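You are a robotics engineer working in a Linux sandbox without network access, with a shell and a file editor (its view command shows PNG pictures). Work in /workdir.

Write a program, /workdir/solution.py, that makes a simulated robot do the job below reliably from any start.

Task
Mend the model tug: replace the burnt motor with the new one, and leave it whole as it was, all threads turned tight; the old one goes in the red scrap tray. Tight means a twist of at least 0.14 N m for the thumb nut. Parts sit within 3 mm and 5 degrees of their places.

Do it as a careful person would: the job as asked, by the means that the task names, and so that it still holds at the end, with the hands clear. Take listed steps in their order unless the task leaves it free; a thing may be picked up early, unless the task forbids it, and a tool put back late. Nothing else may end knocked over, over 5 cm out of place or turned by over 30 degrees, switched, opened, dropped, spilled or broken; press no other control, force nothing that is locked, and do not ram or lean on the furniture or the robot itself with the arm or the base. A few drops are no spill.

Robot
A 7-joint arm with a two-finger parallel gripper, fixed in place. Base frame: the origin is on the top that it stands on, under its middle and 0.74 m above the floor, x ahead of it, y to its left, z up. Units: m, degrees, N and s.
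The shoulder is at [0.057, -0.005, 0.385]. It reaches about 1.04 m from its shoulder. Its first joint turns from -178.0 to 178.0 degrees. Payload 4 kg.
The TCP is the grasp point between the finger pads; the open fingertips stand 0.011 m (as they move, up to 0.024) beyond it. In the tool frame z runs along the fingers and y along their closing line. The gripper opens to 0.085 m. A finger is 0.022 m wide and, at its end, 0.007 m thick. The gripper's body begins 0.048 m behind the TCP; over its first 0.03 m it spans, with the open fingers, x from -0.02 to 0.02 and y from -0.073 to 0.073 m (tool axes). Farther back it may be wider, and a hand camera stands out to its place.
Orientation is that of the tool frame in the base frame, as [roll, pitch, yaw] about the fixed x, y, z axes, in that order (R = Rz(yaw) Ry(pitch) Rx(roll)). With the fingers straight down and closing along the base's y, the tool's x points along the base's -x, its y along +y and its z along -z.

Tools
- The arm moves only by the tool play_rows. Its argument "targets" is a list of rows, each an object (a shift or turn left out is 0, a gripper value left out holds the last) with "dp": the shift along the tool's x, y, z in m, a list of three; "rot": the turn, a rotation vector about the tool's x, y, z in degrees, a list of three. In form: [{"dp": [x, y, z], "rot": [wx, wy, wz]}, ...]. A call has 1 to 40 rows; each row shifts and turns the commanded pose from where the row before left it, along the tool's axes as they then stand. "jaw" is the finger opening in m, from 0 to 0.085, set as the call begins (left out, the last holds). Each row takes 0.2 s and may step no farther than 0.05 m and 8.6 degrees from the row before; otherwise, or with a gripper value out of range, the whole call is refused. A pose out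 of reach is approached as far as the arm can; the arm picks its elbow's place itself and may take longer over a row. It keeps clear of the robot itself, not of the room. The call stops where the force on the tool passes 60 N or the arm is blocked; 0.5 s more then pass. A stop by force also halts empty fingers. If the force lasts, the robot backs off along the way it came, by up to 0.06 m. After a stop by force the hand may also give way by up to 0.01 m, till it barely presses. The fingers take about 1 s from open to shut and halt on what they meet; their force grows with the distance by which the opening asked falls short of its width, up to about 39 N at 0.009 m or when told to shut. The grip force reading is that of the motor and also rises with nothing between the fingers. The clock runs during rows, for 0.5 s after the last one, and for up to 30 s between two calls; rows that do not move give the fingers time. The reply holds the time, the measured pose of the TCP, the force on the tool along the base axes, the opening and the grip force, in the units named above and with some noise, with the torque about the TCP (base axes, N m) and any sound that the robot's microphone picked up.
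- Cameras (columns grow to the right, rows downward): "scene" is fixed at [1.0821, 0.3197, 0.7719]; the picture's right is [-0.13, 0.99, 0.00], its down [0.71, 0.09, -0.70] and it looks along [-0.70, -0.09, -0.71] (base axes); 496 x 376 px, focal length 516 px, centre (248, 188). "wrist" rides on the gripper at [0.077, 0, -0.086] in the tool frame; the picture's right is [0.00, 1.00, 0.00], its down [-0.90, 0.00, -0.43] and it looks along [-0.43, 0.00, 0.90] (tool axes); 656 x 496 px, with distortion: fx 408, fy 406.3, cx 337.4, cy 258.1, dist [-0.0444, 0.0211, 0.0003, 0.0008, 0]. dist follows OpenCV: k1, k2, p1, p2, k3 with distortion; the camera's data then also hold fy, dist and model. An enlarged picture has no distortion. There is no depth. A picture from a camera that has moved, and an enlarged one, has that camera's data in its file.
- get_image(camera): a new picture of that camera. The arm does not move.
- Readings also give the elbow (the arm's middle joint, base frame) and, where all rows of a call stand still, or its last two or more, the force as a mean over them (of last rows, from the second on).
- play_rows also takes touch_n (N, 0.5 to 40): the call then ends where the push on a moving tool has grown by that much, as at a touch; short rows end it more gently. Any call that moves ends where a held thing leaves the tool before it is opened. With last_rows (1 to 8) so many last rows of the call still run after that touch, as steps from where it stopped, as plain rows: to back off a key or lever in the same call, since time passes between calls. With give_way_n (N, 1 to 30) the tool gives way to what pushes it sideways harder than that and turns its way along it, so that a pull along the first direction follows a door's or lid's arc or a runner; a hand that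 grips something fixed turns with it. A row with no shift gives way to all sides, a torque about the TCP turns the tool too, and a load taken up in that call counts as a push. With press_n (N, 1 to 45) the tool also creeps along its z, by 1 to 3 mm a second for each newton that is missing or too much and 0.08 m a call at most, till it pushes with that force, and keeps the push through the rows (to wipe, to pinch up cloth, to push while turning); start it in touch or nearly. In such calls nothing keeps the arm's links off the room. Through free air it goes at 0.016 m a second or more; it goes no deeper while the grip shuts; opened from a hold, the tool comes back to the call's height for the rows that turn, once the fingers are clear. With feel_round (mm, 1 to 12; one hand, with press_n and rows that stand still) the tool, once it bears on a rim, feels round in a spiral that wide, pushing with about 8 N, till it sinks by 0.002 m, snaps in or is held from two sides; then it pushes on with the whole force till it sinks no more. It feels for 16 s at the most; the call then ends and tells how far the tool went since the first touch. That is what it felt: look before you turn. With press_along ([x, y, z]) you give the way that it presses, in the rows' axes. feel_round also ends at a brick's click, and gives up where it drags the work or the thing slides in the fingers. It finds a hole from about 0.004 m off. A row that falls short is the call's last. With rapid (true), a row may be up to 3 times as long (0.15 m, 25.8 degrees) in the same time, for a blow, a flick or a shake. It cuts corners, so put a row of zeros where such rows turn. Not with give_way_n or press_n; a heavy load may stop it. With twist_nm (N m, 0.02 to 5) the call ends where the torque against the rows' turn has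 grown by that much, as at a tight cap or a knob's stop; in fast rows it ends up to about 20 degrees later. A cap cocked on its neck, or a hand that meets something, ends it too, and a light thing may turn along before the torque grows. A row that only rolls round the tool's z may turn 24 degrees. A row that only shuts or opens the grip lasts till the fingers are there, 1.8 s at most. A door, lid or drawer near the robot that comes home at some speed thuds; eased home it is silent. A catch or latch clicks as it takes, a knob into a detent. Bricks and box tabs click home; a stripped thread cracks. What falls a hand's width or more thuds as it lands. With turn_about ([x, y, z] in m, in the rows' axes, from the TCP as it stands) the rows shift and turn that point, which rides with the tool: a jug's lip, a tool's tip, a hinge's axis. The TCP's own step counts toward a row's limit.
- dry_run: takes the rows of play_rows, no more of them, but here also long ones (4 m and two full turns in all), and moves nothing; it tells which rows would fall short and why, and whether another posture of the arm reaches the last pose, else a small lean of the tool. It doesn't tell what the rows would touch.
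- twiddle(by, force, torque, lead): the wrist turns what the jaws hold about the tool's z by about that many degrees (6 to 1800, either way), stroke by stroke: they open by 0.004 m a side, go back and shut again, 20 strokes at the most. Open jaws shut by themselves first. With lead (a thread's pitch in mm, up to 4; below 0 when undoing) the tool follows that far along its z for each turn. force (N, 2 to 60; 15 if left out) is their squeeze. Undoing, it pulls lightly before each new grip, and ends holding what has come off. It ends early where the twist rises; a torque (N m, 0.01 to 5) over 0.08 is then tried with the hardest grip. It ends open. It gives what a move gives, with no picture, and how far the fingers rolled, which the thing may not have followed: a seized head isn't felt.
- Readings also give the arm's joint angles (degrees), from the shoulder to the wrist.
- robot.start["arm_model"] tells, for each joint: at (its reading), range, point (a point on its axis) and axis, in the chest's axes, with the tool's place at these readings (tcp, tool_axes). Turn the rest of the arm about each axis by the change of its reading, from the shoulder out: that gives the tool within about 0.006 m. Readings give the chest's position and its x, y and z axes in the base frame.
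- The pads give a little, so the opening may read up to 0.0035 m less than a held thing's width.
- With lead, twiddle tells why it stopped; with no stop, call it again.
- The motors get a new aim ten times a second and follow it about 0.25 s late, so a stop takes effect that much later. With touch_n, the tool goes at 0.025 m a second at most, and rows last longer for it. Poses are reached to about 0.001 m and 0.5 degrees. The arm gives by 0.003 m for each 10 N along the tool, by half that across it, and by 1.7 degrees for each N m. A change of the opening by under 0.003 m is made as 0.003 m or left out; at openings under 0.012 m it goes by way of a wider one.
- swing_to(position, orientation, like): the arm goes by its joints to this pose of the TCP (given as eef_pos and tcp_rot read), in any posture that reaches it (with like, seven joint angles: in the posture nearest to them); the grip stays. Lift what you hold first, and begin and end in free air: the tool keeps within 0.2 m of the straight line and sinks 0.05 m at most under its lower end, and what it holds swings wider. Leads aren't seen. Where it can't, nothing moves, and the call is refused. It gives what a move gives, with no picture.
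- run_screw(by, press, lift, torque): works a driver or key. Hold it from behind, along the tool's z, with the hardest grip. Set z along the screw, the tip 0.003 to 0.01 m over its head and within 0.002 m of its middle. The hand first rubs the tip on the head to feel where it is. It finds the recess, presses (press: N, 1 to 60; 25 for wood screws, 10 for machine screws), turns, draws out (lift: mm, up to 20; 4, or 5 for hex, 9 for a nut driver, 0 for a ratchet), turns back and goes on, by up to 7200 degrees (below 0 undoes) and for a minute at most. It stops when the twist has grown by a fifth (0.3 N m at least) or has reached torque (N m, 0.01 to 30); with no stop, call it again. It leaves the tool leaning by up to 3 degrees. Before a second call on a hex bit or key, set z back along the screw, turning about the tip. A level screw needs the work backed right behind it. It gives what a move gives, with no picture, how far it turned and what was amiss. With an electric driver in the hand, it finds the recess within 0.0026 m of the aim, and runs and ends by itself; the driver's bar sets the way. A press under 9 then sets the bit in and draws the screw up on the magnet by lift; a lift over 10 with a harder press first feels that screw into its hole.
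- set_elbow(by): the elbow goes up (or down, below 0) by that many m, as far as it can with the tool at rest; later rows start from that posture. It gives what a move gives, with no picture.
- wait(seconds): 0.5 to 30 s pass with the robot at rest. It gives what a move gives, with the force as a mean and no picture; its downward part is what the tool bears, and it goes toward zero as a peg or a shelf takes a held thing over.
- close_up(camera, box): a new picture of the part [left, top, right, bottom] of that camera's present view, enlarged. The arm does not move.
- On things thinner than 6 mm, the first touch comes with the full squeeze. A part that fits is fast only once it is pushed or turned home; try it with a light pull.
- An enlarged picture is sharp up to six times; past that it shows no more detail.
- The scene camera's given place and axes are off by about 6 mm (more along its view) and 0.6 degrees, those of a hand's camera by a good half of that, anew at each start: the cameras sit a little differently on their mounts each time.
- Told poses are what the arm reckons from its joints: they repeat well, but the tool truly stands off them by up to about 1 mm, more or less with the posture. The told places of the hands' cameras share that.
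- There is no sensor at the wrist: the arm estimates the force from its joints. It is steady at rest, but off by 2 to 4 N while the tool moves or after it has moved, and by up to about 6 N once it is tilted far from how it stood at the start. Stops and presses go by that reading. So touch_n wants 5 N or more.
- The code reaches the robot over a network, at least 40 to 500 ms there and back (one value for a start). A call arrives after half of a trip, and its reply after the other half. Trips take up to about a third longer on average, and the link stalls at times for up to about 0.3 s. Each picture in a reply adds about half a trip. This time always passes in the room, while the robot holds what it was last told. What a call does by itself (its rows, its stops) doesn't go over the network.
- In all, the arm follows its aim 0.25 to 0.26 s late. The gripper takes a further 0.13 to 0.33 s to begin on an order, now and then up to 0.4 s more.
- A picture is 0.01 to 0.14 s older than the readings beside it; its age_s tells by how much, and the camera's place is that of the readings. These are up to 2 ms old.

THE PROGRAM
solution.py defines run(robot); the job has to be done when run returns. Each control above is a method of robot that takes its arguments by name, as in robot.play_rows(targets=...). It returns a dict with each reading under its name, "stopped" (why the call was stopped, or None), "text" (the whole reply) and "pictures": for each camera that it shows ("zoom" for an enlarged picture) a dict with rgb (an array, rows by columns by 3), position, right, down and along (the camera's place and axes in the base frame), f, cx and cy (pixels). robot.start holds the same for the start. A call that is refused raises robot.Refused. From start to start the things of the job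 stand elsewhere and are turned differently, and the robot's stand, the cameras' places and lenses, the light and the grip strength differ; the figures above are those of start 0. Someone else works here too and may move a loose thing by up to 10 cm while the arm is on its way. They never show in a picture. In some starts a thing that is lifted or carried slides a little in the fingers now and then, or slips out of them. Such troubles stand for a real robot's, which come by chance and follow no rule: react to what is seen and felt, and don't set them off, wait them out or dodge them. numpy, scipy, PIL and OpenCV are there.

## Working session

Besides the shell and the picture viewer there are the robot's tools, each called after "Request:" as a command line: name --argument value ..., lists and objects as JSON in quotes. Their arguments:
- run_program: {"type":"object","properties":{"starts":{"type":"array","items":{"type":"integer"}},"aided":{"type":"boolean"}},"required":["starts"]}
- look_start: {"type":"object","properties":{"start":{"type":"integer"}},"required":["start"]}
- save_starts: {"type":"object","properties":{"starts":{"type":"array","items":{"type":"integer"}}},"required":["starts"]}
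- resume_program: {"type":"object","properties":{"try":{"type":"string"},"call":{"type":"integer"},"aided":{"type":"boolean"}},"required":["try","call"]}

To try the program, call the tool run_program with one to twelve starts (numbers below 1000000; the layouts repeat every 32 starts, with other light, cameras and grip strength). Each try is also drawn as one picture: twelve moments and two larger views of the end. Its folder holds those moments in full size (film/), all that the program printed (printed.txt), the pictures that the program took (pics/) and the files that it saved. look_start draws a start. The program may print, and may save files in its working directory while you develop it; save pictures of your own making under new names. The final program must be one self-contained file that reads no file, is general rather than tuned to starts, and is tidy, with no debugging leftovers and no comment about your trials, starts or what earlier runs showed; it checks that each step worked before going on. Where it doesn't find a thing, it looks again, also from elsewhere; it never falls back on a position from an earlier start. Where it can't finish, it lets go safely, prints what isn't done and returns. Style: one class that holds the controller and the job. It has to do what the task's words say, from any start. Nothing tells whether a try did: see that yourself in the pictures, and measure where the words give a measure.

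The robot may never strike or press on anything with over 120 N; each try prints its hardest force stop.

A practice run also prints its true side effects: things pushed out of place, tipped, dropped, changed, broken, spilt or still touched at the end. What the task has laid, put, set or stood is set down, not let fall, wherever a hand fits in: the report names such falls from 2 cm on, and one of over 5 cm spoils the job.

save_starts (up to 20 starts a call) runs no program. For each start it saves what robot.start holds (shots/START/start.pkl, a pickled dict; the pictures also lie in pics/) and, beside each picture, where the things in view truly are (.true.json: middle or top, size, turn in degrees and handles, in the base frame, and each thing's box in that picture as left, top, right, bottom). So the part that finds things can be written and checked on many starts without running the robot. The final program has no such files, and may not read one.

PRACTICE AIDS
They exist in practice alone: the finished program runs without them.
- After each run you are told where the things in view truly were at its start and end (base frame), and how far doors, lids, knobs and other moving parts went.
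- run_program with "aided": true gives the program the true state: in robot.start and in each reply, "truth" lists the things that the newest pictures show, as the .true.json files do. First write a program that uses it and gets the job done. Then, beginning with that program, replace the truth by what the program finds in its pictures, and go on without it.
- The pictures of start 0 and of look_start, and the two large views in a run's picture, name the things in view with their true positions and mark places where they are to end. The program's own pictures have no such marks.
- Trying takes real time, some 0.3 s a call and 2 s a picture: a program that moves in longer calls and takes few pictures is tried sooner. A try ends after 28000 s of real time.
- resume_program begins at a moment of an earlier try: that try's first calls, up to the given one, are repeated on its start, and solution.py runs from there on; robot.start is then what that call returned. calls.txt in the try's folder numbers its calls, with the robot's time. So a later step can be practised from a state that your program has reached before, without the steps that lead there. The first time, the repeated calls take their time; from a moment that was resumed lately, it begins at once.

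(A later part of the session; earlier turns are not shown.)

```bash
cd /workdir && grep -c "DEV ONLY" solution.py; grep -n "see_nut\|locate\|lift\|seek\|pick\|plan " runs/068_start1040/detail.txt | sed -n 1,60p | cut -c1-230
```

```text
1
8:  27.4 seek [#0] tray  [. (0.0 -0.0 0.0|0.0 0.0 -0.0)] -> [[0.6236 (231.4 51.6 -0.0|-0.0 -0.0 0.5)] [0.6214 (231.5 51.5 -0.0|0.0 0.0 -179.6)] [0.6212 (231.4 51.7 -0.0|-0.0 -0.0 0.5)]]  cpu5
9:  27.4 seek [#1] tray  [. (0.0 -0.0 0.0|0.0 0.0 -0.0)] -> [[0.2624 (74.6 278.0 -0.0|-0.0 -0.0 105.7)] [0.2512 (73.8 282.5 0.0|-0.0 0.0 107.6)] [0.2492 (-11.7 250.3 0.0|-0.0 -0.0 105.2)]]  cpu3
10:  27.4 seek [#0] new motor  [. (0.0 -0.0 0.0|0.0 0.0 -0.0)] -> [[0.3828 (-812.5 -411.1 19.9|-0.0 0.0 3.6)] [0.3268 (-812.0 -409.5 21.9|90.0 -0.0 3.9)] [0.2062 (-817.6 -420.1 19.9|0.0 0.0 94.4)]]  cpu5
11:  27.4 seek [#1] new motor  [. (0.0 -0.0 0.0|0.0 0.0 -0.0)] -> [[0.7375 (-205.3 -26.6 19.9|-0.0 -0.0 -90.4)] [0.6692 (-204.2 -26.4 21.8|90.0 -0.0 -90.7)] [0.47 (-157.6 -25.2 80.7|-2.2 0.3 -93.8)]]  cpu9
13:  54.5 seek [#5] tray  [. (0.0 -0.0 0.0|0.0 0.0 -0.0)] -> [[0.7674 (234.6 50.3 -0.0|0.0 -0.0 -180.0)] [0.7661 (234.6 50.3 0.0|-0.0 0.0 -0.0)] [0.7661 (234.5 50.3 0.0|0.0 -0.0 180.0)]]  cpu4
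16:  68.8 seek [#6 #7] tray  [. (234.6 50.3 -0.0|0.0 -0.0 -180.0)] -> [[0.7165 (233.5 50.9 0.0|0.0 0.0 -179.9)] [0.7163 (233.5 50.9 0.0|-0.0 0.0 0.1)] [0.7163 (233.5 50.9 0.0|-0.0 -0.0 0.1)]]  cpu3
17:  68.8 seek [#7 #6] tray  [. (234.6 50.3 -0.0|0.0 -0.0 -180.0)] -> [[0.7287 (234.0 49.8 0.0|-0.0 -0.0 179.9)] [0.7286 (234.0 49.8 0.0|0.0 0.0 -0.1)] [0.4834 (251.1 64.5 0.0|0.0 -0.0 90.1)]]  cpu2
18:  68.8 locate tray -> None  cpu10
20:  79.3 seek [#8] new motor  [. (0.0 -0.0 0.0|0.0 0.0 -0.0)] -> [[0.7653 (-204.9 -26.3 19.9|-0.0 0.0 -92.3)] [0.6076 (-205.1 -26.9 21.8|90.0 0.0 -92.4)] [0.08181 (-55.5 8.6 134.3|90.0 0.0 90.4)]]  cpu8
23:  99.4 seek [#9 #10] new motor  [. (-204.9 -26.3 19.9|-0.0 0.0 -92.3)] -> [[0.7361 (-204.9 -26.3 19.9|0.0 0.0 -92.5)] [0.5044 (-203.8 -26.8 21.8|90.0 -0.0 -91.1)] [0.2206 (-394.8 24.0 11.9|90.0 -0.0 90.2)]]  cpu7
24:  99.4 seek [#10 #9] new motor  [. (-204.9 -26.3 19.9|-0.0 0.0 -92.3)] -> [[0.7356 (-204.9 -26.3 19.9|0.0 0.0 -92.5)] [0.5107 (-203.9 -26.8 21.8|90.0 -0.0 -91.5)] [0.2049 (-386.9 27.7 19.9|-0.0 0.0 -89.9)]]  cpu6
25:  99.4 locate new motor -> None  cpu25
26:  99.4 plan deckhouse aside -> [grip w58 c0 None (0.0 -140.0 35.6|0.0 0.0 -15.0)]  
33: 131.0 lift [0. 0. 0.] 0.003 14 -> False  
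34: 131.0 pick deckhouse grip w58 c0 -> None  
48: 144.2 see_nut fore nut -> -0.0005305  
51: 150.4 see_nut fore nut -> 0.0001867  
53: 166.1 see_nut fore nut -> 0.001008  
55: 180.3 see_nut fore nut !! InterruptedError('the fore nut is not on its stud')
60: 186.0 seek [#19] fore nut  [. (0.0 -0.0 0.0|0.0 0.0 -0.0)] -> [[0.7156 (35.7 15.9 111.1|-6.3 35.8 -43.6)] [0.4743 (-20.8 -127.8 108.3|5.9 60.4 61.7)] [0.4589 (-21.2 -123.2 113.7|15.5 51.1 31.4)]]  cpu2
63: 198.8 seek [#20 #21] fore nut  [. (39.0 13.6 110.0|-0.0 -0.0 0.2)] -> [[0.7761 (39.0 13.9 110.1|-0.0 -0.0 0.1)] [0.4454 (39.8 12.8 113.0|0.1 48.0 116.1)] [0.4441 (42.2 13.7 113.0|-15.6 46.0 159.6)]]  cpu3
64: 198.8 seek [#21 #20] fore nut  [. (39.0 13.6 110.0|-0.0 -0.0 0.2)] -> [[0.7728 (39.1 13.8 110.1|-0.0 -0.0 0.1)] [0.48 (37.8 18.0 113.0|17.5 45.4 -45.5)] [0.4758 (37.8 18.1 113.0|-2.2 48.0 -74.0)]]  cpu4
70: 198.8 locate fore nut -> None  cpu13
73: 210.6 see_nut fore nut -> 0.0009303  
76: 216.7 see_nut fore nut !! InterruptedError('the fore nut is not on its stud')
83: 227.6 seek [#24] fore nut  [. (0.0 -0.0 0.0|0.0 0.0 -0.0)] -> [[0.8584 (39.1 13.4 110.1|0.0 0.0 0.1)] [0.6934 (35.8 15.8 111.7|-6.4 36.2 -43.8)] [0.05557 (29.1 17.4 82.0|-7.2 46.0 -29.7)]]  cpu2
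86: 240.1 seek [#25 #26] fore nut  [. (36.9 13.7 109.3|3.1 17.4 6.1)] -> [[0.8278 (39.3 13.5 110.1|-0.0 -0.0 0.1)] [0.4803 (34.7 10.2 110.2|-12.1 43.0 16.3)] [0.4405 (35.8 10.4 113.0|1.2 48.0 42.1)]]  cpu3
87: 240.1 seek [#26 #25] fore nut  [. (36.9 13.7 109.3|3.1 17.4 6.1)] -> [[0.5048 (37.8 18.0 113.0|-1.9 48.0 -74.0)] [0.476 (37.5 18.0 113.0|15.6 46.0 -45.2)] [0.2849 (35.9 30.1 82.0|2.4 48.0 -151.1)]]  cpu4
93: 240.1 locate fore nut -> None  cpu12
94: 240.1 plan fore nut aside -> [grip w21 c0 hull (-424.8 141.5 79.0|0.0 0.0 0.1)]  
101: 260.5 lift [0. 0. 0.] 0.003 14 -> True  
103: 262.8 pick fore nut grip w21 c0 !! InterruptedError('the fore nut does not come up')
106: 264.9 see_nut fore nut -> 0.000441  
109: 270.9 see_nut fore nut -> 0.003367  
111: 286.2 see_nut fore nut -> 0.00288  
113: 300.4 see_nut fore nut -> 0.003526  
115: 314.7 see_nut fore nut !! InterruptedError('the fore nut is not on its stud')
120: 321.2 seek [#34] fore nut  [. (0.0 -0.0 0.0|0.0 0.0 -0.0)] -> [[0.7386 (34.3 17.8 111.6|-1.7 36.1 -29.3)] [0.4683 (-21.0 -123.9 114.4|-2.6 77.6 44.2)] [0.2123 (115.6 291.5 21.0|-71.2 90.0 0.0)]]  cpu2
123: 334.0 seek [#35 #36] fore nut  [. (37.7 15.9 110.0|-0.0 0.0 1.0)] -> [[0.731 (39.1 16.0 113.9|-0.2 0.0 0.1)] [0.4705 (33.7 12.3 113.0|16.9 45.6 57.6)] [0.4457 (33.5 12.5 113.0|-0.6 48.0 31.5)]]  cpu3
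124: 334.0 seek [#36 #35] fore nut  [. (37.7 15.9 110.0|-0.0 0.0 1.0)] -> [[0.4839 (36.8 22.1 113.0|5.9 47.7 -59.3)] [0.4148 (32.2 37.5 82.5|4.8 79.3 -82.7)] [0.3409 (33.6 37.6 83.0|114.0 90.0 0.0)]]  cpu4
130: 334.0 locate fore nut -> None  cpu13
133: 346.4 see_nut fore nut -> 0.003525  
136: 352.6 see_nut fore nut -> 0.007422  
138: 363.2 lift [0. 0. 0.] 0.0005 7 -> True  
141: 368.9 see_nut fore nut -> 0.004733  
143: 381.0 lift [0. 0. 0.] 0.0005 7 -> False  
145: 381.0 plan fore nut aside -> [grip w20 c0 hull (-424.8 141.5 79.0|0.0 0.0 -59.9)]  
158: 397.2 see_nut aft nut -> -0.0003304  
161: 404.8 see_nut aft nut -> -0.0007211  
163: 419.0 see_nut aft nut -> 0.0005535  
165: 432.8 see_nut aft nut -> 0.001353  
167: 446.5 see_nut aft nut -> 0.002173  
169: 460.7 see_nut aft nut -> 0.00303  
171: 474.8 see_nut aft nut -> 0.003822  
173: 489.0 see_nut aft nut -> 0.004873  
175: 501.1 lift [0. 0. 0.] 0.0005 7 -> False  
177: 501.1 plan aft nut aside -> [grip w20 c0 hull (-596.8 141.4 79.0|0.0 0.0 150.1)]  
188: 520.1 plan clamp aside -> [grip w44 c0 None (0.0 120.0 14.1|0.0 0.0 -0.0)]  
195: 533.9 lift [0. 0. 0.] 0.003 14 -> False  
196: 533.9 pick clamp grip w44 c0 -> None  
```

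```bash
cd /workdir && n=$(grep -n "deckhouse slipped" runs/068_start1040/detail.txt | head -1 | cut -d: -f1); sed -n "$((n-12)),\$p" runs/068_start1040/detail.txt | cut -c1-420
```

```text
1099.0 track #115 hull (-0.0 1.5 -0.0|-0.0 0.0 1.1)  -> [0.7319 (0.5 0.8 -0.0|-0.0 0.0 1.0)]  
1099.0 see_nut aft nut -> -0.0002071  
1107.5 tighten aft nut -> 39 20.9:-0.12 21.2:0.47 22.0:0.27 
1107.5 plan deckhouse seat -> [grip w58 c0 hull (-510.8 141.5 97.5|0.0 0.0 0.1)]  
1115.3 travel (0.3 -140.3 135.8|180.0 0.0 -15.0) 0.074 -> None j3 -20 j5 20 j6 47 j7 2 pred 17 
1115.3 track #116 deckhouse (0.3 -140.3 35.6|-0.0 0.0 -15.0)  -> [0.9129 (0.3 -140.2 35.6|-0.0 -0.0 -15.0)]  
1122.4 lower (0.3 -140.2 59.2|180.0 -0.0 -15.0) [10 10] -> -0.0005677 [0.4, 1.8, -0.5] 
1126.5 track #117 deckhouse (0.3 -140.2 35.6|-0.0 -0.0 -15.0)  -> [0.7816 (0.4 -139.6 35.6|-0.0 0.0 -15.1)]  
1126.5 take_up deckhouse -> None  
1128.6 lift [0. 0. 0.] 0.003 14 -> False  
1128.6 pick deckhouse grip w58 c0 -> None  
1130.4 STOP stopped in row 4: the held thing left the tool; the commanded pose is now the measured one
1134.4 travel (0.4 0.1 181.7|179.9 0.0 1.3) !! InterruptedError('the deckhouse slipped out of the fingers')
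1134.4 put deckhouse hull (-510.8 141.5 97.5|0.0 0.0 0.1) !! InterruptedError('the deckhouse slipped out of the fingers')
1137.1 travel (1.0 -139.4 280.0|180.0 0.0 -31.9) 0.085 -> None j3 -18 j5 12 j6 65 j7 -9 pred -0 
1137.1 seek [#118] deckhouse  [. (0.0 -0.0 0.0|0.0 0.0 -0.0)] -> [[0.8233 (-8.6 -143.7 35.6|-0.0 0.0 -19.6)] [0.7935 (-8.8 -143.6 35.6|-0.0 0.0 160.4)] [0.4973 (-7.8 -143.5 44.5|180.0 0.0 -19.6)]]  cpu19
1161.3 travel (-8.7 -143.6 173.4|180.0 0.0 17.2) 0.085 -> None j3 -28 j5 26 j6 52 j7 30 pred 50 
1166.5 travel (-8.7 -143.6 173.4|180.0 0.0 -82.8) 0.085 -> None j3 -2 j5 2 j6 49 j7 -51 pred -50 
1166.5 seek [#119 #120] deckhouse  [. (-8.7 -143.6 35.6|-0.0 0.0 -19.6)] -> [[0.7159 (-8.5 -143.8 35.6|0.0 -0.0 -19.5)] [0.6513 (-8.5 -143.8 35.6|-0.0 0.0 160.4)] [0.334 (-5.5 -140.7 44.5|-180.0 0.0 165.9)]]  cpu9
1166.5 seek [#120 #119] deckhouse  [. (-8.7 -143.6 35.6|-0.0 0.0 -19.6)] -> [[0.4435 (-9.1 -145.8 29.0|-90.0 -0.0 -19.5)] [0.3944 (-9.1 -145.8 29.0|90.0 0.0 160.5)] [0.3256 (-4.9 -141.9 44.5|180.0 0.0 165.5)]]  cpu8
1166.5 track #120 clamp (1.2 0.8 99.0|-0.0 0.0 0.9)  -> [0.8268 (0.6 0.6 99.0|-0.0 0.0 0.4)]  
1166.5 track #120 wheelhouse (23.6 -155.0 78.2|0.0 -0.0 -19.7)  -> [0.7327 (23.4 -155.1 78.2|0.0 -0.0 -18.1)]  
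1166.5 track #120 funnel (-36.5 -133.8 81.1|0.0 -0.0 -19.6)  -> [0.09228 (-41.2 -137.1 81.1|0.0 -0.0 -19.6)]  
1166.5 locate deckhouse -> None  cpu41
1190.8 travel (-36.5 -133.8 280.0|180.0 0.0 -33.6) 0.085 -> None j3 -14 j5 9 j6 61 j7 -8 pred -0 
1190.8 track #121 deckhouse (-8.5 -143.8 35.6|0.0 -0.0 -19.6)  -> [0.895 (-8.7 -143.6 35.6|0.0 -0.0 -19.6)]  
1190.8 seek [#121] funnel  [. (0.0 -0.0 0.0|0.0 0.0 -0.0)] -> [[0.6737 (-127.6 -54.0 23.7|58.1 90.0 0.0)] [0.3343 (-104.9 -67.9 73.8|0.3 84.3 120.6)] [0.327 (-123.4 -42.2 23.7|-16.4 90.0 0.0)]]  cpu2
1197.1 travel (-127.6 -54.0 111.6|180.0 0.0 -11.2) 0.085 -> None j3 -12 j5 21 j6 23 j7 -0 pred 20 
1202.3 travel (-127.6 -54.0 111.6|180.0 0.0 -81.2) 0.085 -> None j3 0 j5 -0 j6 21 j7 -50 pred -50 
1202.3 seek [#122 #123] funnel  [. (-127.6 -54.0 23.7|58.1 90.0 0.0)] -> [[0.622 (-127.2 -54.6 23.7|58.2 90.0 0.0)] [0.3758 (-131.2 -48.1 23.7|-121.9 90.0 0.0)] [0.2453 (-127.3 -54.5 23.7|-122.0 90.0 0.0)]]  cpu4
1202.3 seek [#123 #122] funnel  [. (-127.6 -54.0 23.7|58.1 90.0 0.0)] -> [[0.6218 (-127.2 -54.6 23.7|58.2 90.0 0.0)] [0.3758 (-131.2 -48.1 23.7|-121.9 90.0 0.0)] [0.2248 (-124.3 -45.4 23.7|-33.7 90.0 0.0)]]  cpu2
1202.3 locate funnel -> None  cpu11
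1202.3 plan deckhouse seat -> [grip w58 c0 hull (-510.8 141.5 97.5|0.0 0.0 0.1)]  
1214.2 travel (-8.5 -143.8 135.0|-180.0 0.0 -19.6) 0.074 -> None j3 -18 j5 18 j6 46 j7 -1 pred 13 
1214.2 track #124 deckhouse (-8.5 -143.8 35.6|0.0 -0.0 -19.6)  -> [0.9046 (-8.6 -143.7 35.6|0.0 -0.0 -19.5)]  
1220.5 lower (-8.6 -143.7 59.2|-180.0 0.0 -19.5) [10 10] -> -0.0003677 [0.6, 0.7, 1.3] 
1223.1 track #125 deckhouse (-8.6 -143.7 35.6|0.0 -0.0 -19.5)  -> [0.8243 (-8.3 -143.2 35.6|0.0 -0.0 -19.6)]  
1223.1 take_up deckhouse -> None  
1225.2 lift [0. 0. 0.] 0.003 14 -> False  
1225.2 pick deckhouse grip w58 c0 -> None  
1228.3 travel (0.2 -0.0 181.2|180.0 0.0 1.2) -> None j3 -23 j5 21 j6 46 j7 0 pred 18 
1228.3 lower (0.2 -0.0 181.2|180.0 0.0 1.2) [8 8] -> 0.0002 [0.3, -1.1, -1.1] 
1228.3 track_held #126 deckhouse (0.0 0.4 157.7|-0.2 -0.2 0.7)  -> [0.7795 (-0.1 0.1 157.2|-0.2 -0.2 0.8)]  
1232.8 lower (0.3 0.2 134.7|180.0 0.0 1.1) [8 8] -> -0.0004376 [0.6, -0.1, -1.6] 
1232.8 track_held #127 deckhouse (0.3 0.3 110.1|0.1 0.3 0.8)  -> [0.7935 (0.2 0.0 110.2|-0.0 0.2 0.8)]  
1237.3 lower (0.5 0.4 121.6|-179.9 0.1 1.1) [8 20] 0.004 -> 0.000298 [0.8, -0.2, 1.7] 
1239.8 track #128 hull (0.5 0.8 -0.0|-0.0 0.0 1.0)  -> [0.7074 (-0.2 1.6 -0.0|-0.0 0.0 0.9)]  
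1239.8 track #128 deckhouse (-0.2 1.6 97.5|-0.0 0.0 0.9)  -> [0.877 (-0.0 1.5 97.5|-0.0 0.0 1.1)]  
1239.8 track #128 wheelhouse (33.9 2.3 140.1|-0.0 0.0 0.9)  -> [0.6701 (34.3 2.7 140.1|-0.0 0.0 1.1)]  
1239.8 put deckhouse hull (-510.8 141.5 97.5|0.0 0.0 0.1) -> None  
1239.8 bring deckhouse seat -> None  cpu54
1239.8 bring wheelhouse seat -> None  
1239.8 plan funnel seat -> [grip w27 c2 deckhouse (-540.8 141.4 45.5|0.0 0.0 165.1)]  
1246.7 SHORT row 24 (row 24: joint 6 at its end (1 is at the shoulder); short by 0.004 m and 4.0 degrees)
1246.7 ASTRAY (-65.6 -105.3 198.1|-151.1 -46.3 87.4) wanted (-84.3 -123.7 197.2|180.0 -64.0 121.8) rows 28 [-33.6, 38.9, -24.6, 97.3, 19.8, 48.3, 1.4] [-45.2, 74.0, -16.0, 39.6, -2.2, 117.4, 133.2] t: 1246.7 eef_pos: [0.445, -0.2472, 0.1981] tcp_rot: [-151.1, -46.3, 87.3] wrist_force: [1.1, -0.6, -0.2] moment: [-0.06, 0.04, -0.35] opening: 0.0432 grip_force: 0.0 joint angles: [-45.2, 74.0, -16.0, 39.6, -2.2, 117.4, 1
1246.7 travel (-84.3 -123.7 62.4|180.0 -64.0 121.8) 0.043 !! InterruptedError('the arm did not get there')
1246.7 pick funnel grip w27 c2 !! InterruptedError('the arm did not get there')
1247.5 SHORT row 1 (row 1: joint 6 at its end (1 is at the shoulder); short by 0.026 m and 0.0 degrees)
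1247.5 ASTRAY (-66.0 -105.3 205.0|-151.1 -46.3 86.8) wanted (-65.6 -105.3 400.0|-151.1 -46.3 87.4) rows 6 [-45.2, 74.0, -16.0, 39.6, -2.2, 117.4, 133.2] [-45.5, 73.4, -16.2, 39.9, -2.5, 117.7, 132.7] t: 1247.5 eef_pos: [0.4446, -0.2472, 0.205] tcp_rot: [-151.1, -46.3, 86.7] wrist_force: [1.1, -1.1, 0.6] moment: [-0.18, 0.07, -0.25] opening: 0.0432 grip_force: 0.1 joint angles: [-45.5, 73.4, -16.2, 39.9, -2.5, 117.7, 
1254.9 swing (-31.0 9.7 400.0|180.0 0.0 -17.4) [-17.48 20 0 100] -> True  
1254.9 plan funnel seat -> [grip w27 c2 deckhouse (-540.8 141.4 45.5|0.0 0.0 165.1)]  
1259.0 SHORT row 16 (row 16: joint 6 at its end (1 is at the shoulder); short by 0.005 m and 5.0 degrees)
1259.0 ASTRAY (-54.1 -64.4 399.3|-146.8 -9.9 54.6) wanted (-84.3 -123.7 400.5|180.0 -64.0 121.8) rows 28 [-16.0, 18.5, 2.3, 85.1, -0.6, 76.4, 0.7] [-41.2, 46.8, -19.2, 49.0, -0.9, 117.5, 81.2] t: 1259.0 eef_pos: [0.4565, -0.2063, 0.3993] tcp_rot: [-146.8, -9.9, 54.5] wrist_force: [0.7, -0.4, -1.0] moment: [0.21, 0.39, -0.1] opening: 0.0432 grip_force: 0.1 joint angles: [-41.2, 46.8, -19.2, 49.0, -0.9, 117.5, 81.2] el
1259.0 travel (-84.3 -123.7 62.4|180.0 -64.0 121.8) 0.043 !! InterruptedError('the arm did not get there')
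1259.0 pick funnel grip w27 c2 !! InterruptedError('the arm did not get there')
1264.6 swing (-31.0 9.7 400.0|180.0 0.0 -17.4) [-17.48 20 0 100] -> True  
1264.6 plan funnel seat -> [grip w27 c2 deckhouse (-540.8 141.4 45.5|0.0 0.0 165.1)]  
1268.7 SHORT row 16 (row 16: joint 6 at its end (1 is at the shoulder); short by 0.004 m and 5.0 degrees)
1268.7 ASTRAY (-55.1 -64.3 399.9|-146.6 -10.5 54.9) wanted (-84.3 -123.7 399.8|180.0 -64.0 121.8) rows 28 [-18.6, 18.9, -1.3, 84.6, 0.4, 76.7, 0.1] [-40.8, 46.5, -17.5, 49.1, -2.0, 117.6, 82.5] t: 1268.7 eef_pos: [0.4555, -0.2062, 0.3999] tcp_rot: [-146.6, -10.5, 54.8] wrist_force: [0.7, 0.2, -1.7] moment: [0.05, 0.24, -0.11] opening: 0.0432 grip_force: 0.0 joint angles: [-40.8, 46.5, -17.5, 49.1, -2.0, 117.6, 82.5] 
1268.7 travel (-84.3 -123.7 62.4|180.0 -64.0 121.8) 0.043 !! InterruptedError('the arm did not get there')
1268.7 pick funnel grip w27 c2 !! InterruptedError('the arm did not get there')
1274.3 swing (-31.0 9.7 400.0|180.0 0.0 -17.4) [-17.48 20 0 100] -> True  
1274.3 plan funnel seat -> [grip w27 c19 None (-130.0 -110.0 30.1|0.0 0.0 30.0)]  
1278.0 SHORT row 10 (row 10: joint 6 at its end (1 is at the shoulder); short by 0.009 m and 4.0 degrees)
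1278.0 ASTRAY (-72.1 -87.6 400.3|-176.4 34.6 -47.3) wanted (-89.7 -115.1 399.4|-180.0 45.0 -58.2) rows 12 [-18.9, 18.8, -1.4, 84.9, 0.2, 76.4, -0.2] [-41.8, 45.4, -10.5, 50.1, -5.2, 117.6, -17.3] t: 1278.0 eef_pos: [0.4385, -0.2295, 0.4003] tcp_rot: [-176.4, 34.6, -47.4] wrist_force: [0.1, 0.7, 1.2] moment: [-0.21, 0.13, -0.12] opening: 0.0353 grip_force: 0.0 joint angles: [-41.8, 45.4, -10.5, 50.1, -5.2, 117.6, -17.
1278.0 travel (-89.7 -115.1 85.5|-180.0 45.0 -58.2) 0.035 !! InterruptedError('the arm did not get there')
1278.0 pick funnel grip w27 c19 !! InterruptedError('the arm did not get there')
1278.8 FORECAST off 22 mm [-41.8, 45.4, -10.4, 50.1, -5.2, 117.5, -17.3]
1281.6 swing (-31.0 9.7 400.0|180.0 0.0 -17.4) [-17.48 20 0 100] -> True  
1281.6 plan funnel seat -> [grip w27 c19 None (-130.0 -110.0 30.1|0.0 0.0 30.0)]  
1285.3 SHORT row 10 (row 10: joint 6 at its end (1 is at the shoulder); short by 0.009 m and 4.0 degrees)
1285.3 ASTRAY (-71.9 -87.9 399.4|-176.3 34.5 -47.5) wanted (-89.7 -115.1 399.0|-180.0 45.0 -58.2) rows 12 [-16.9, 18.6, 1.0, 85.2, -0.3, 76.3, 0.5] [-41.0, 45.1, -8.1, 50.4, -6.5, 117.3, -16.4] t: 1285.3 eef_pos: [0.4387, -0.2298, 0.3994] tcp_rot: [-176.3, 34.5, -47.6] wrist_force: [-0.2, 0.9, 0.1] moment: [-0.13, 0.08, -0.12] opening: 0.0353 grip_force: 0.0 joint angles: [-41.0, 45.1, -8.1, 50.4, -6.5, 117.3, -16.4]
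1285.3 travel (-89.7 -115.1 85.5|-180.0 45.0 -58.2) 0.035 !! InterruptedError('the arm did not get there')
1285.3 pick funnel grip w27 c19 !! InterruptedError('the arm did not get there')
1288.9 swing (-31.0 9.7 400.0|180.0 0.0 -17.4) [-17.48 20 0 100] -> True  
1288.9 plan funnel seat -> [grip w27 c19 None (-130.0 -110.0 30.1|0.0 0.0 30.0)]  
1292.7 SHORT row 10 (row 10: joint 6 at its end (1 is at the shoulder); short by 0.009 m and 4.0 degrees)
1292.7 ASTRAY (-72.8 -87.8 399.8|-176.3 34.7 -47.5) wanted (-89.7 -115.1 400.0|-180.0 45.0 -58.2) rows 12 [-17.3, 18.7, 0.6, 84.9, -0.4, 76.5, 0.6] [-40.5, 45.0, -6.8, 50.5, -7.1, 117.5, -15.8] t: 1292.7 eef_pos: [0.4378, -0.2297, 0.3998] tcp_rot: [-176.3, 34.7, -47.6] wrist_force: [2.2, -0.9, 0.8] moment: [0.1, 0.21, 0.05] opening: 0.0353 grip_force: 0.0 joint angles: [-40.5, 45.0, -6.8, 50.5, -7.1, 117.5, -15.8] el
1292.7 travel (-89.7 -115.1 85.5|-180.0 45.0 -58.2) 0.035 !! InterruptedError('the arm did not get there')
1292.7 pick funnel grip w27 c19 !! InterruptedError('the arm did not get there')
1293.4 FORECAST off 28 mm [-40.5, 45.0, -6.7, 50.6, -7.1, 117.5, -15.8]
1296.3 swing (-31.0 9.7 400.0|180.0 0.0 -17.4) [-17.48 20 0 100] -> True  
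1296.3 plan funnel seat -> None  cpu4
1296.3 plan_drag funnel -> [(-129.3 -60.8 60.2|180.0 0.0 -29.9) [-0.1  0.   0. ]]  
1306.2 travel (-129.3 -60.8 130.2|180.0 0.0 -29.9) 0 -> None j3 4 j5 -6 j6 25 j7 8 pred 3 
1312.1 lower (-129.3 -60.8 60.2|180.0 0.0 -29.9) [8 8] 0.004 -> -0.0008909 [1.8, 0.5, 0.5] 
1318.2 drag funnel -> True  
1321.6 travel (-197.2 -54.7 223.7|180.0 0.0 -37.7) 0.085 -> None j3 6 j5 -2 j6 37 j7 2 pred -1 
1321.6 seek [#129] funnel  [. (0.0 -0.0 0.0|0.0 0.0 -0.0)] -> [[0.7033 (-142.6 -60.5 23.7|58.7 90.0 0.0)] [0.3643 (-147.4 -51.6 13.7|-120.8 90.0 0.0)] [0.3516 (-147.6 -59.1 30.1|180.0 -0.0 -179.9)]]  cpu2
1328.2 travel (-142.6 -60.5 111.6|180.0 0.0 16.8) 0.085 -> None j3 -4 j5 9 j6 20 j7 41 pred 49 
1334.6 travel (-142.6 -60.5 111.6|180.0 0.0 -83.2) 0.085 -> None j3 13 j5 -22 j6 22 j7 -29 pred -50 
1334.6 seek [#130 #131] funnel  [. (-142.6 -60.5 23.7|58.7 90.0 0.0)] -> [[0.6522 (-142.5 -60.2 23.7|58.5 90.0 0.0)] [0.3307 (-147.3 -52.3 23.7|-121.4 90.0 0.0)] [0.2272 (-115.1 -43.3 85.7|-121.8 90.0 0.0)]]  cpu3
1334.6 seek [#131 #130] funnel  [. (-142.6 -60.5 23.7|58.7 90.0 0.0)] -> [[0.6521 (-142.5 -60.2 23.7|58.5 90.0 0.0)] [0.37 (-146.4 -53.7 23.7|-121.7 90.0 0.0)] [0.2711 (-140.6 -59.6 23.7|37.1 90.0 0.0)]]  cpu2
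1334.6 locate funnel -> None  cpu10
1334.6 plan funnel seat -> [grip w27 c2 deckhouse (-540.8 141.4 45.5|0.0 0.0 165.1)]  
1350.5 travel (-132.9 -75.8 72.8|180.0 -64.0 121.5) 0.035 -> None j3 -45 j5 21 j6 111 j7 146 pred 166 
1350.5 track #132 funnel (-142.5 -60.2 23.7|58.5 90.0 0.0)  -> [0.6425 (-143.0 -61.0 23.7|58.7 90.0 0.0)]  
1355.4 lower (-133.4 -76.7 31.7|180.0 -64.0 121.3) [10 10] -> -0.0001938 [0.2, -1.2, -0.1] 
1357.5 track #133 funnel (-143.0 -61.0 23.7|58.7 90.0 0.0)  -> [0.5728 (-142.7 -60.6 23.7|58.0 90.0 0.0)]  
1357.5 take_up funnel -> None  
1359.5 lift [0. 0. 0.] 0.003 14 -> False  
1359.5 pick funnel grip w27 c2 -> None  
1366.8 travel (-21.4 -0.6 184.6|179.2 25.9 -14.2) -> None j3 -4 j5 5 j6 80 j7 0 pred 3 
1366.8 lower (-21.4 -0.6 184.6|179.2 25.9 -14.2) [8 8] -> -0.0003604 [0.3, -1.2, 1.7] 
1366.8 track #134 deckhouse (-0.0 1.5 97.5|-0.0 0.0 1.1)  -> [0.824 (-0.0 1.4 97.5|-0.0 0.0 1.0)]  
1366.8 track_held #134 funnel (-29.6 0.1 165.6|-0.2 0.2 166.1)  -> [0.7397 (-30.0 1.7 166.2|-0.2 0.3 166.1)]  
1370.7 lower (-21.0 -2.2 174.0|179.1 26.0 -14.2) [8 8] -> 0.0001023 [0.6, 0.3, 2.4] 
1370.7 track_held #135 funnel (-30.2 1.0 156.2|0.0 -0.3 166.2)  -> [0.7436 (-30.2 0.8 156.2|0.1 -0.3 166.2)]  
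1372.9 lower (-21.0 -2.1 161.0|179.2 26.0 -14.2) [8 20] 0.004 -> -9.555e-05 [1.6, -0.2, 2.4] 
1375.3 track #136 deckhouse (-0.0 1.4 97.5|-0.0 0.0 1.0)  -> [0.763 (-0.0 1.1 97.5|-0.0 0.0 1.1)]  
1375.3 track #136 funnel (-30.0 0.5 143.0|0.0 -0.0 166.1)  -> [0.8047 (-29.2 0.1 143.0|0.0 -0.0 166.1)]  
1375.3 put funnel deckhouse (-540.8 141.4 45.5|0.0 0.0 165.1) -> None  
1375.3 bring funnel seat -> None  cpu21
```

```bash
cd /workdir; sed -n 76,110p runs/068_start1040/detail.txt | cut -c1-220; grep -n "has moved" -B12 runs/068_start1040/detail.txt | cut -c1-200 | head -40
```

```text
 216.7 see_nut fore nut !! InterruptedError('the fore nut is not on its stud')
 216.7 unscrew fore nut !! InterruptedError('the fore nut is not on its stud')
 220.0 SHORT row 1
 221.7 FORECAST off 32 mm [10.6, 37.2, 42.5, 86.5, -26.2, 66.3, -169.0]
 227.6 travel (35.7 13.8 280.0|180.0 0.0 -14.7) 0.085 -> None j3 -5 j5 3 j6 61 j7 -2 pred 0 
 227.6 track #24 new motor (-204.9 -26.3 19.9|0.0 0.0 -92.5)  -> [0.7071 (-206.3 -26.2 19.9|0.0 -0.0 -90.8)]  
 227.6 track #24 deckhouse (0.3 -140.3 35.6|-0.0 0.0 -15.0)  -> [0.6509 (-1.0 -140.0 35.6|-0.0 0.0 -15.1)]  
 227.6 seek [#24] fore nut  [. (0.0 -0.0 0.0|0.0 0.0 -0.0)] -> [[0.8584 (39.1 13.4 110.1|0.0 0.0 0.1)] [0.6934 (35.8 15.8 111.7|-6.4 36.2 -43.8)] [0.05557 (29.1 17.4 82.0|-7.2 46.0 -29.7)]]  cpu2
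 234.5 travel (36.9 13.7 186.4|180.0 0.0 35.3) 0.085 -> None j3 -16 j5 14 j6 49 j7 39 pred 50 
 240.1 travel (36.9 13.7 186.4|180.0 0.0 -64.7) 0.085 -> None j3 11 j5 -9 j6 48 j7 -42 pred -50 
 240.1 seek [#25 #26] fore nut  [. (36.9 13.7 109.3|3.1 17.4 6.1)] -> [[0.8278 (39.3 13.5 110.1|-0.0 -0.0 0.1)] [0.4803 (34.7 10.2 110.2|-12.1 43.0 16.3)] [0.4405 (35.8 10.4 113.0|1.2 48.0 42.1)]]  cpu3
 240.1 seek [#26 #25] fore nut  [. (36.9 13.7 109.3|3.1 17.4 6.1)] -> [[0.5048 (37.8 18.0 113.0|-1.9 48.0 -74.0)] [0.476 (37.5 18.0 113.0|15.6 46.0 -45.2)] [0.2849 (35.9 30.1 82.0|2.4 48.0 -151.1)]]  cpu4
 240.1 track #26 hull (-4.7 0.8 -0.0|-0.0 0.0 -0.2)  -> [0.7591 (-0.9 0.2 -0.0|-0.0 0.0 0.1)]  
 240.1 track #25 clamp (-0.9 0.2 99.0|-0.0 0.0 0.1)  -> [0.7746 (-0.4 0.6 99.0|-0.0 0.0 0.8)]  
 240.1 track #25 aft nut (-40.9 -12.9 110.0|-0.0 0.0 0.1)  -> [0.7725 (-39.8 -12.3 110.0|-0.0 0.0 0.1)]  
 240.1 track #25 deckhouse (0.3 -140.3 35.6|-0.0 0.0 -15.0)  -> [0.5108 (-0.2 -139.3 35.6|-0.0 0.0 -14.9)]  
 240.1 track #25 funnel (-28.4 -132.6 81.1|-0.0 -0.0 -15.0)  -> [0.7311 (-28.6 -130.8 81.1|-0.0 0.0 -15.0)]  
 240.1 locate fore nut -> None  cpu12
 240.1 plan fore nut aside -> [grip w21 c0 hull (-424.8 141.5 79.0|0.0 0.0 0.1)]  
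 252.3 travel (43.0 13.1 165.4|180.0 0.0 -14.7) 0.037 -> None j3 -3 j5 3 j6 46 j7 -3 pred -0 
 252.3 track #27 hull (-0.9 0.2 -0.0|-0.0 0.0 0.1)  -> [0.6869 (-0.6 0.1 -0.0|-0.0 0.0 0.1)]  
 252.3 track #27 fore nut (43.4 13.1 110.1|-0.0 0.0 0.3)  -> [0.8034 (39.2 13.5 110.1|-0.0 0.0 0.3)]  
 257.4 lower (39.2 13.5 130.4|180.0 0.0 -14.7) [10 10] -> -0.0004993 [0.2, 1.5, 1.7] 
 258.7 track #28 fore nut (39.2 13.5 110.1|-0.0 0.0 0.3)  -> [0.8106 (39.1 13.7 110.1|-0.0 0.0 0.3)]  
 258.7 take_up fore nut -> None  
 260.5 lift [0. 0. 0.] 0.003 14 -> True  
 260.5 lower (39.2 13.5 130.4|180.0 0.0 -14.7) [14] -> -9.93e-05 [1.8, 0.3, 0.4] 
 262.8 pick fore nut grip w21 c0 !! InterruptedError('the fore nut does not come up')
 264.9 travel (39.8 13.0 167.3|180.0 0.0 -14.6) 0.033 -> None j3 -3 j5 3 j6 45 j7 -2 pred 0 
 264.9 track #29 hull (-0.6 0.1 -0.0|-0.0 0.0 0.1)  -> [0.702 (-0.6 1.8 -0.0|-0.0 0.0 0.7)]  
 264.9 see_nut fore nut -> 0.000441  
 268.3 lower (39.6 14.9 132.7|180.0 0.0 -14.6) [10 10] -> -0.0002403 [1.7, 0.4, 0.6] 
 270.9 track #30 hull (-0.6 1.8 -0.0|-0.0 0.0 0.7)  -> [0.6825 (-2.4 1.6 -0.0|-0.0 0.0 1.0)]  
 270.9 see_nut fore nut -> 0.003367  
 286.2 track #31 hull (-2.4 1.6 -0.0|-0.0 0.0 1.0)  -> [0.7609 (-1.8 1.5 -0.0|-0.0 0.0 0.9)]  
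330- 819.0 lift [0. 0. 0.] 0.003 14 -> False  
331- 819.0 pick aft nut grip w21 c24 -> None  
332- 826.7 travel (-145.0 -128.6 61.9|179.4 45.1 -75.4) -> None j3 21 j5 -32 j6 89 j7 -3 pred -22 
333- 826.7 lower (-145.0 -128.6 61.9|179.4 45.1 -75.4) [8 8] -> 0.0003309 [0.1, -1.4, -1.2] 
334- 826.7 track_held #89 aft nut (-149.3 -109.2 46.4|-89.9 -30.0 14.7)  -> [0.7713 (-149.3 -107.8 47.5|-91.9 -30.0 15.7)]  
335- 830.6 lower (-144.9 -130.5 35.1|179.4 46.8 -75.4) [7 7] 0.004 -> -0.001141 [0.7, -2.1, -1.0] 
336- 832.9 track #90 aft nut (-150.0 -110.0 21.0|-90.0 -30.0 15.0)  -> [0.7065 (-148.9 -113.0 21.0|-90.0 -30.0 13.7)]  
337- 832.9 put aft nut None (-150.0 -110.0 21.0|-90.0 -30.0 15.0) -> None  
338- 832.9 unreachable [(-152.0 -100.1 39.1|-180.0 32.0 103.7) (-167.4 -114.7 30.4|-180.0 -58.0 15.0)]
339- 832.9 plan aft nut seat -> [grip w21 c9 None (-150.0 -110.0 17.1|0.0 0.0 -75.0)]  
340- 842.3 travel (-152.0 -100.1 74.1|-180.0 32.0 103.7) 0.037 -> None j3 42 j5 12 j6 -26 j7 99 pred 121 
341- 842.3 track #91 aft nut (-148.9 -113.0 21.0|-90.0 -30.0 13.7)  -> [0.7325 (-150.5 -108.3 21.0|-90.0 -30.0 12.7)]  
342: 842.3 pick aft nut grip w21 c9 !! InterruptedError('the aft nut has moved')
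```

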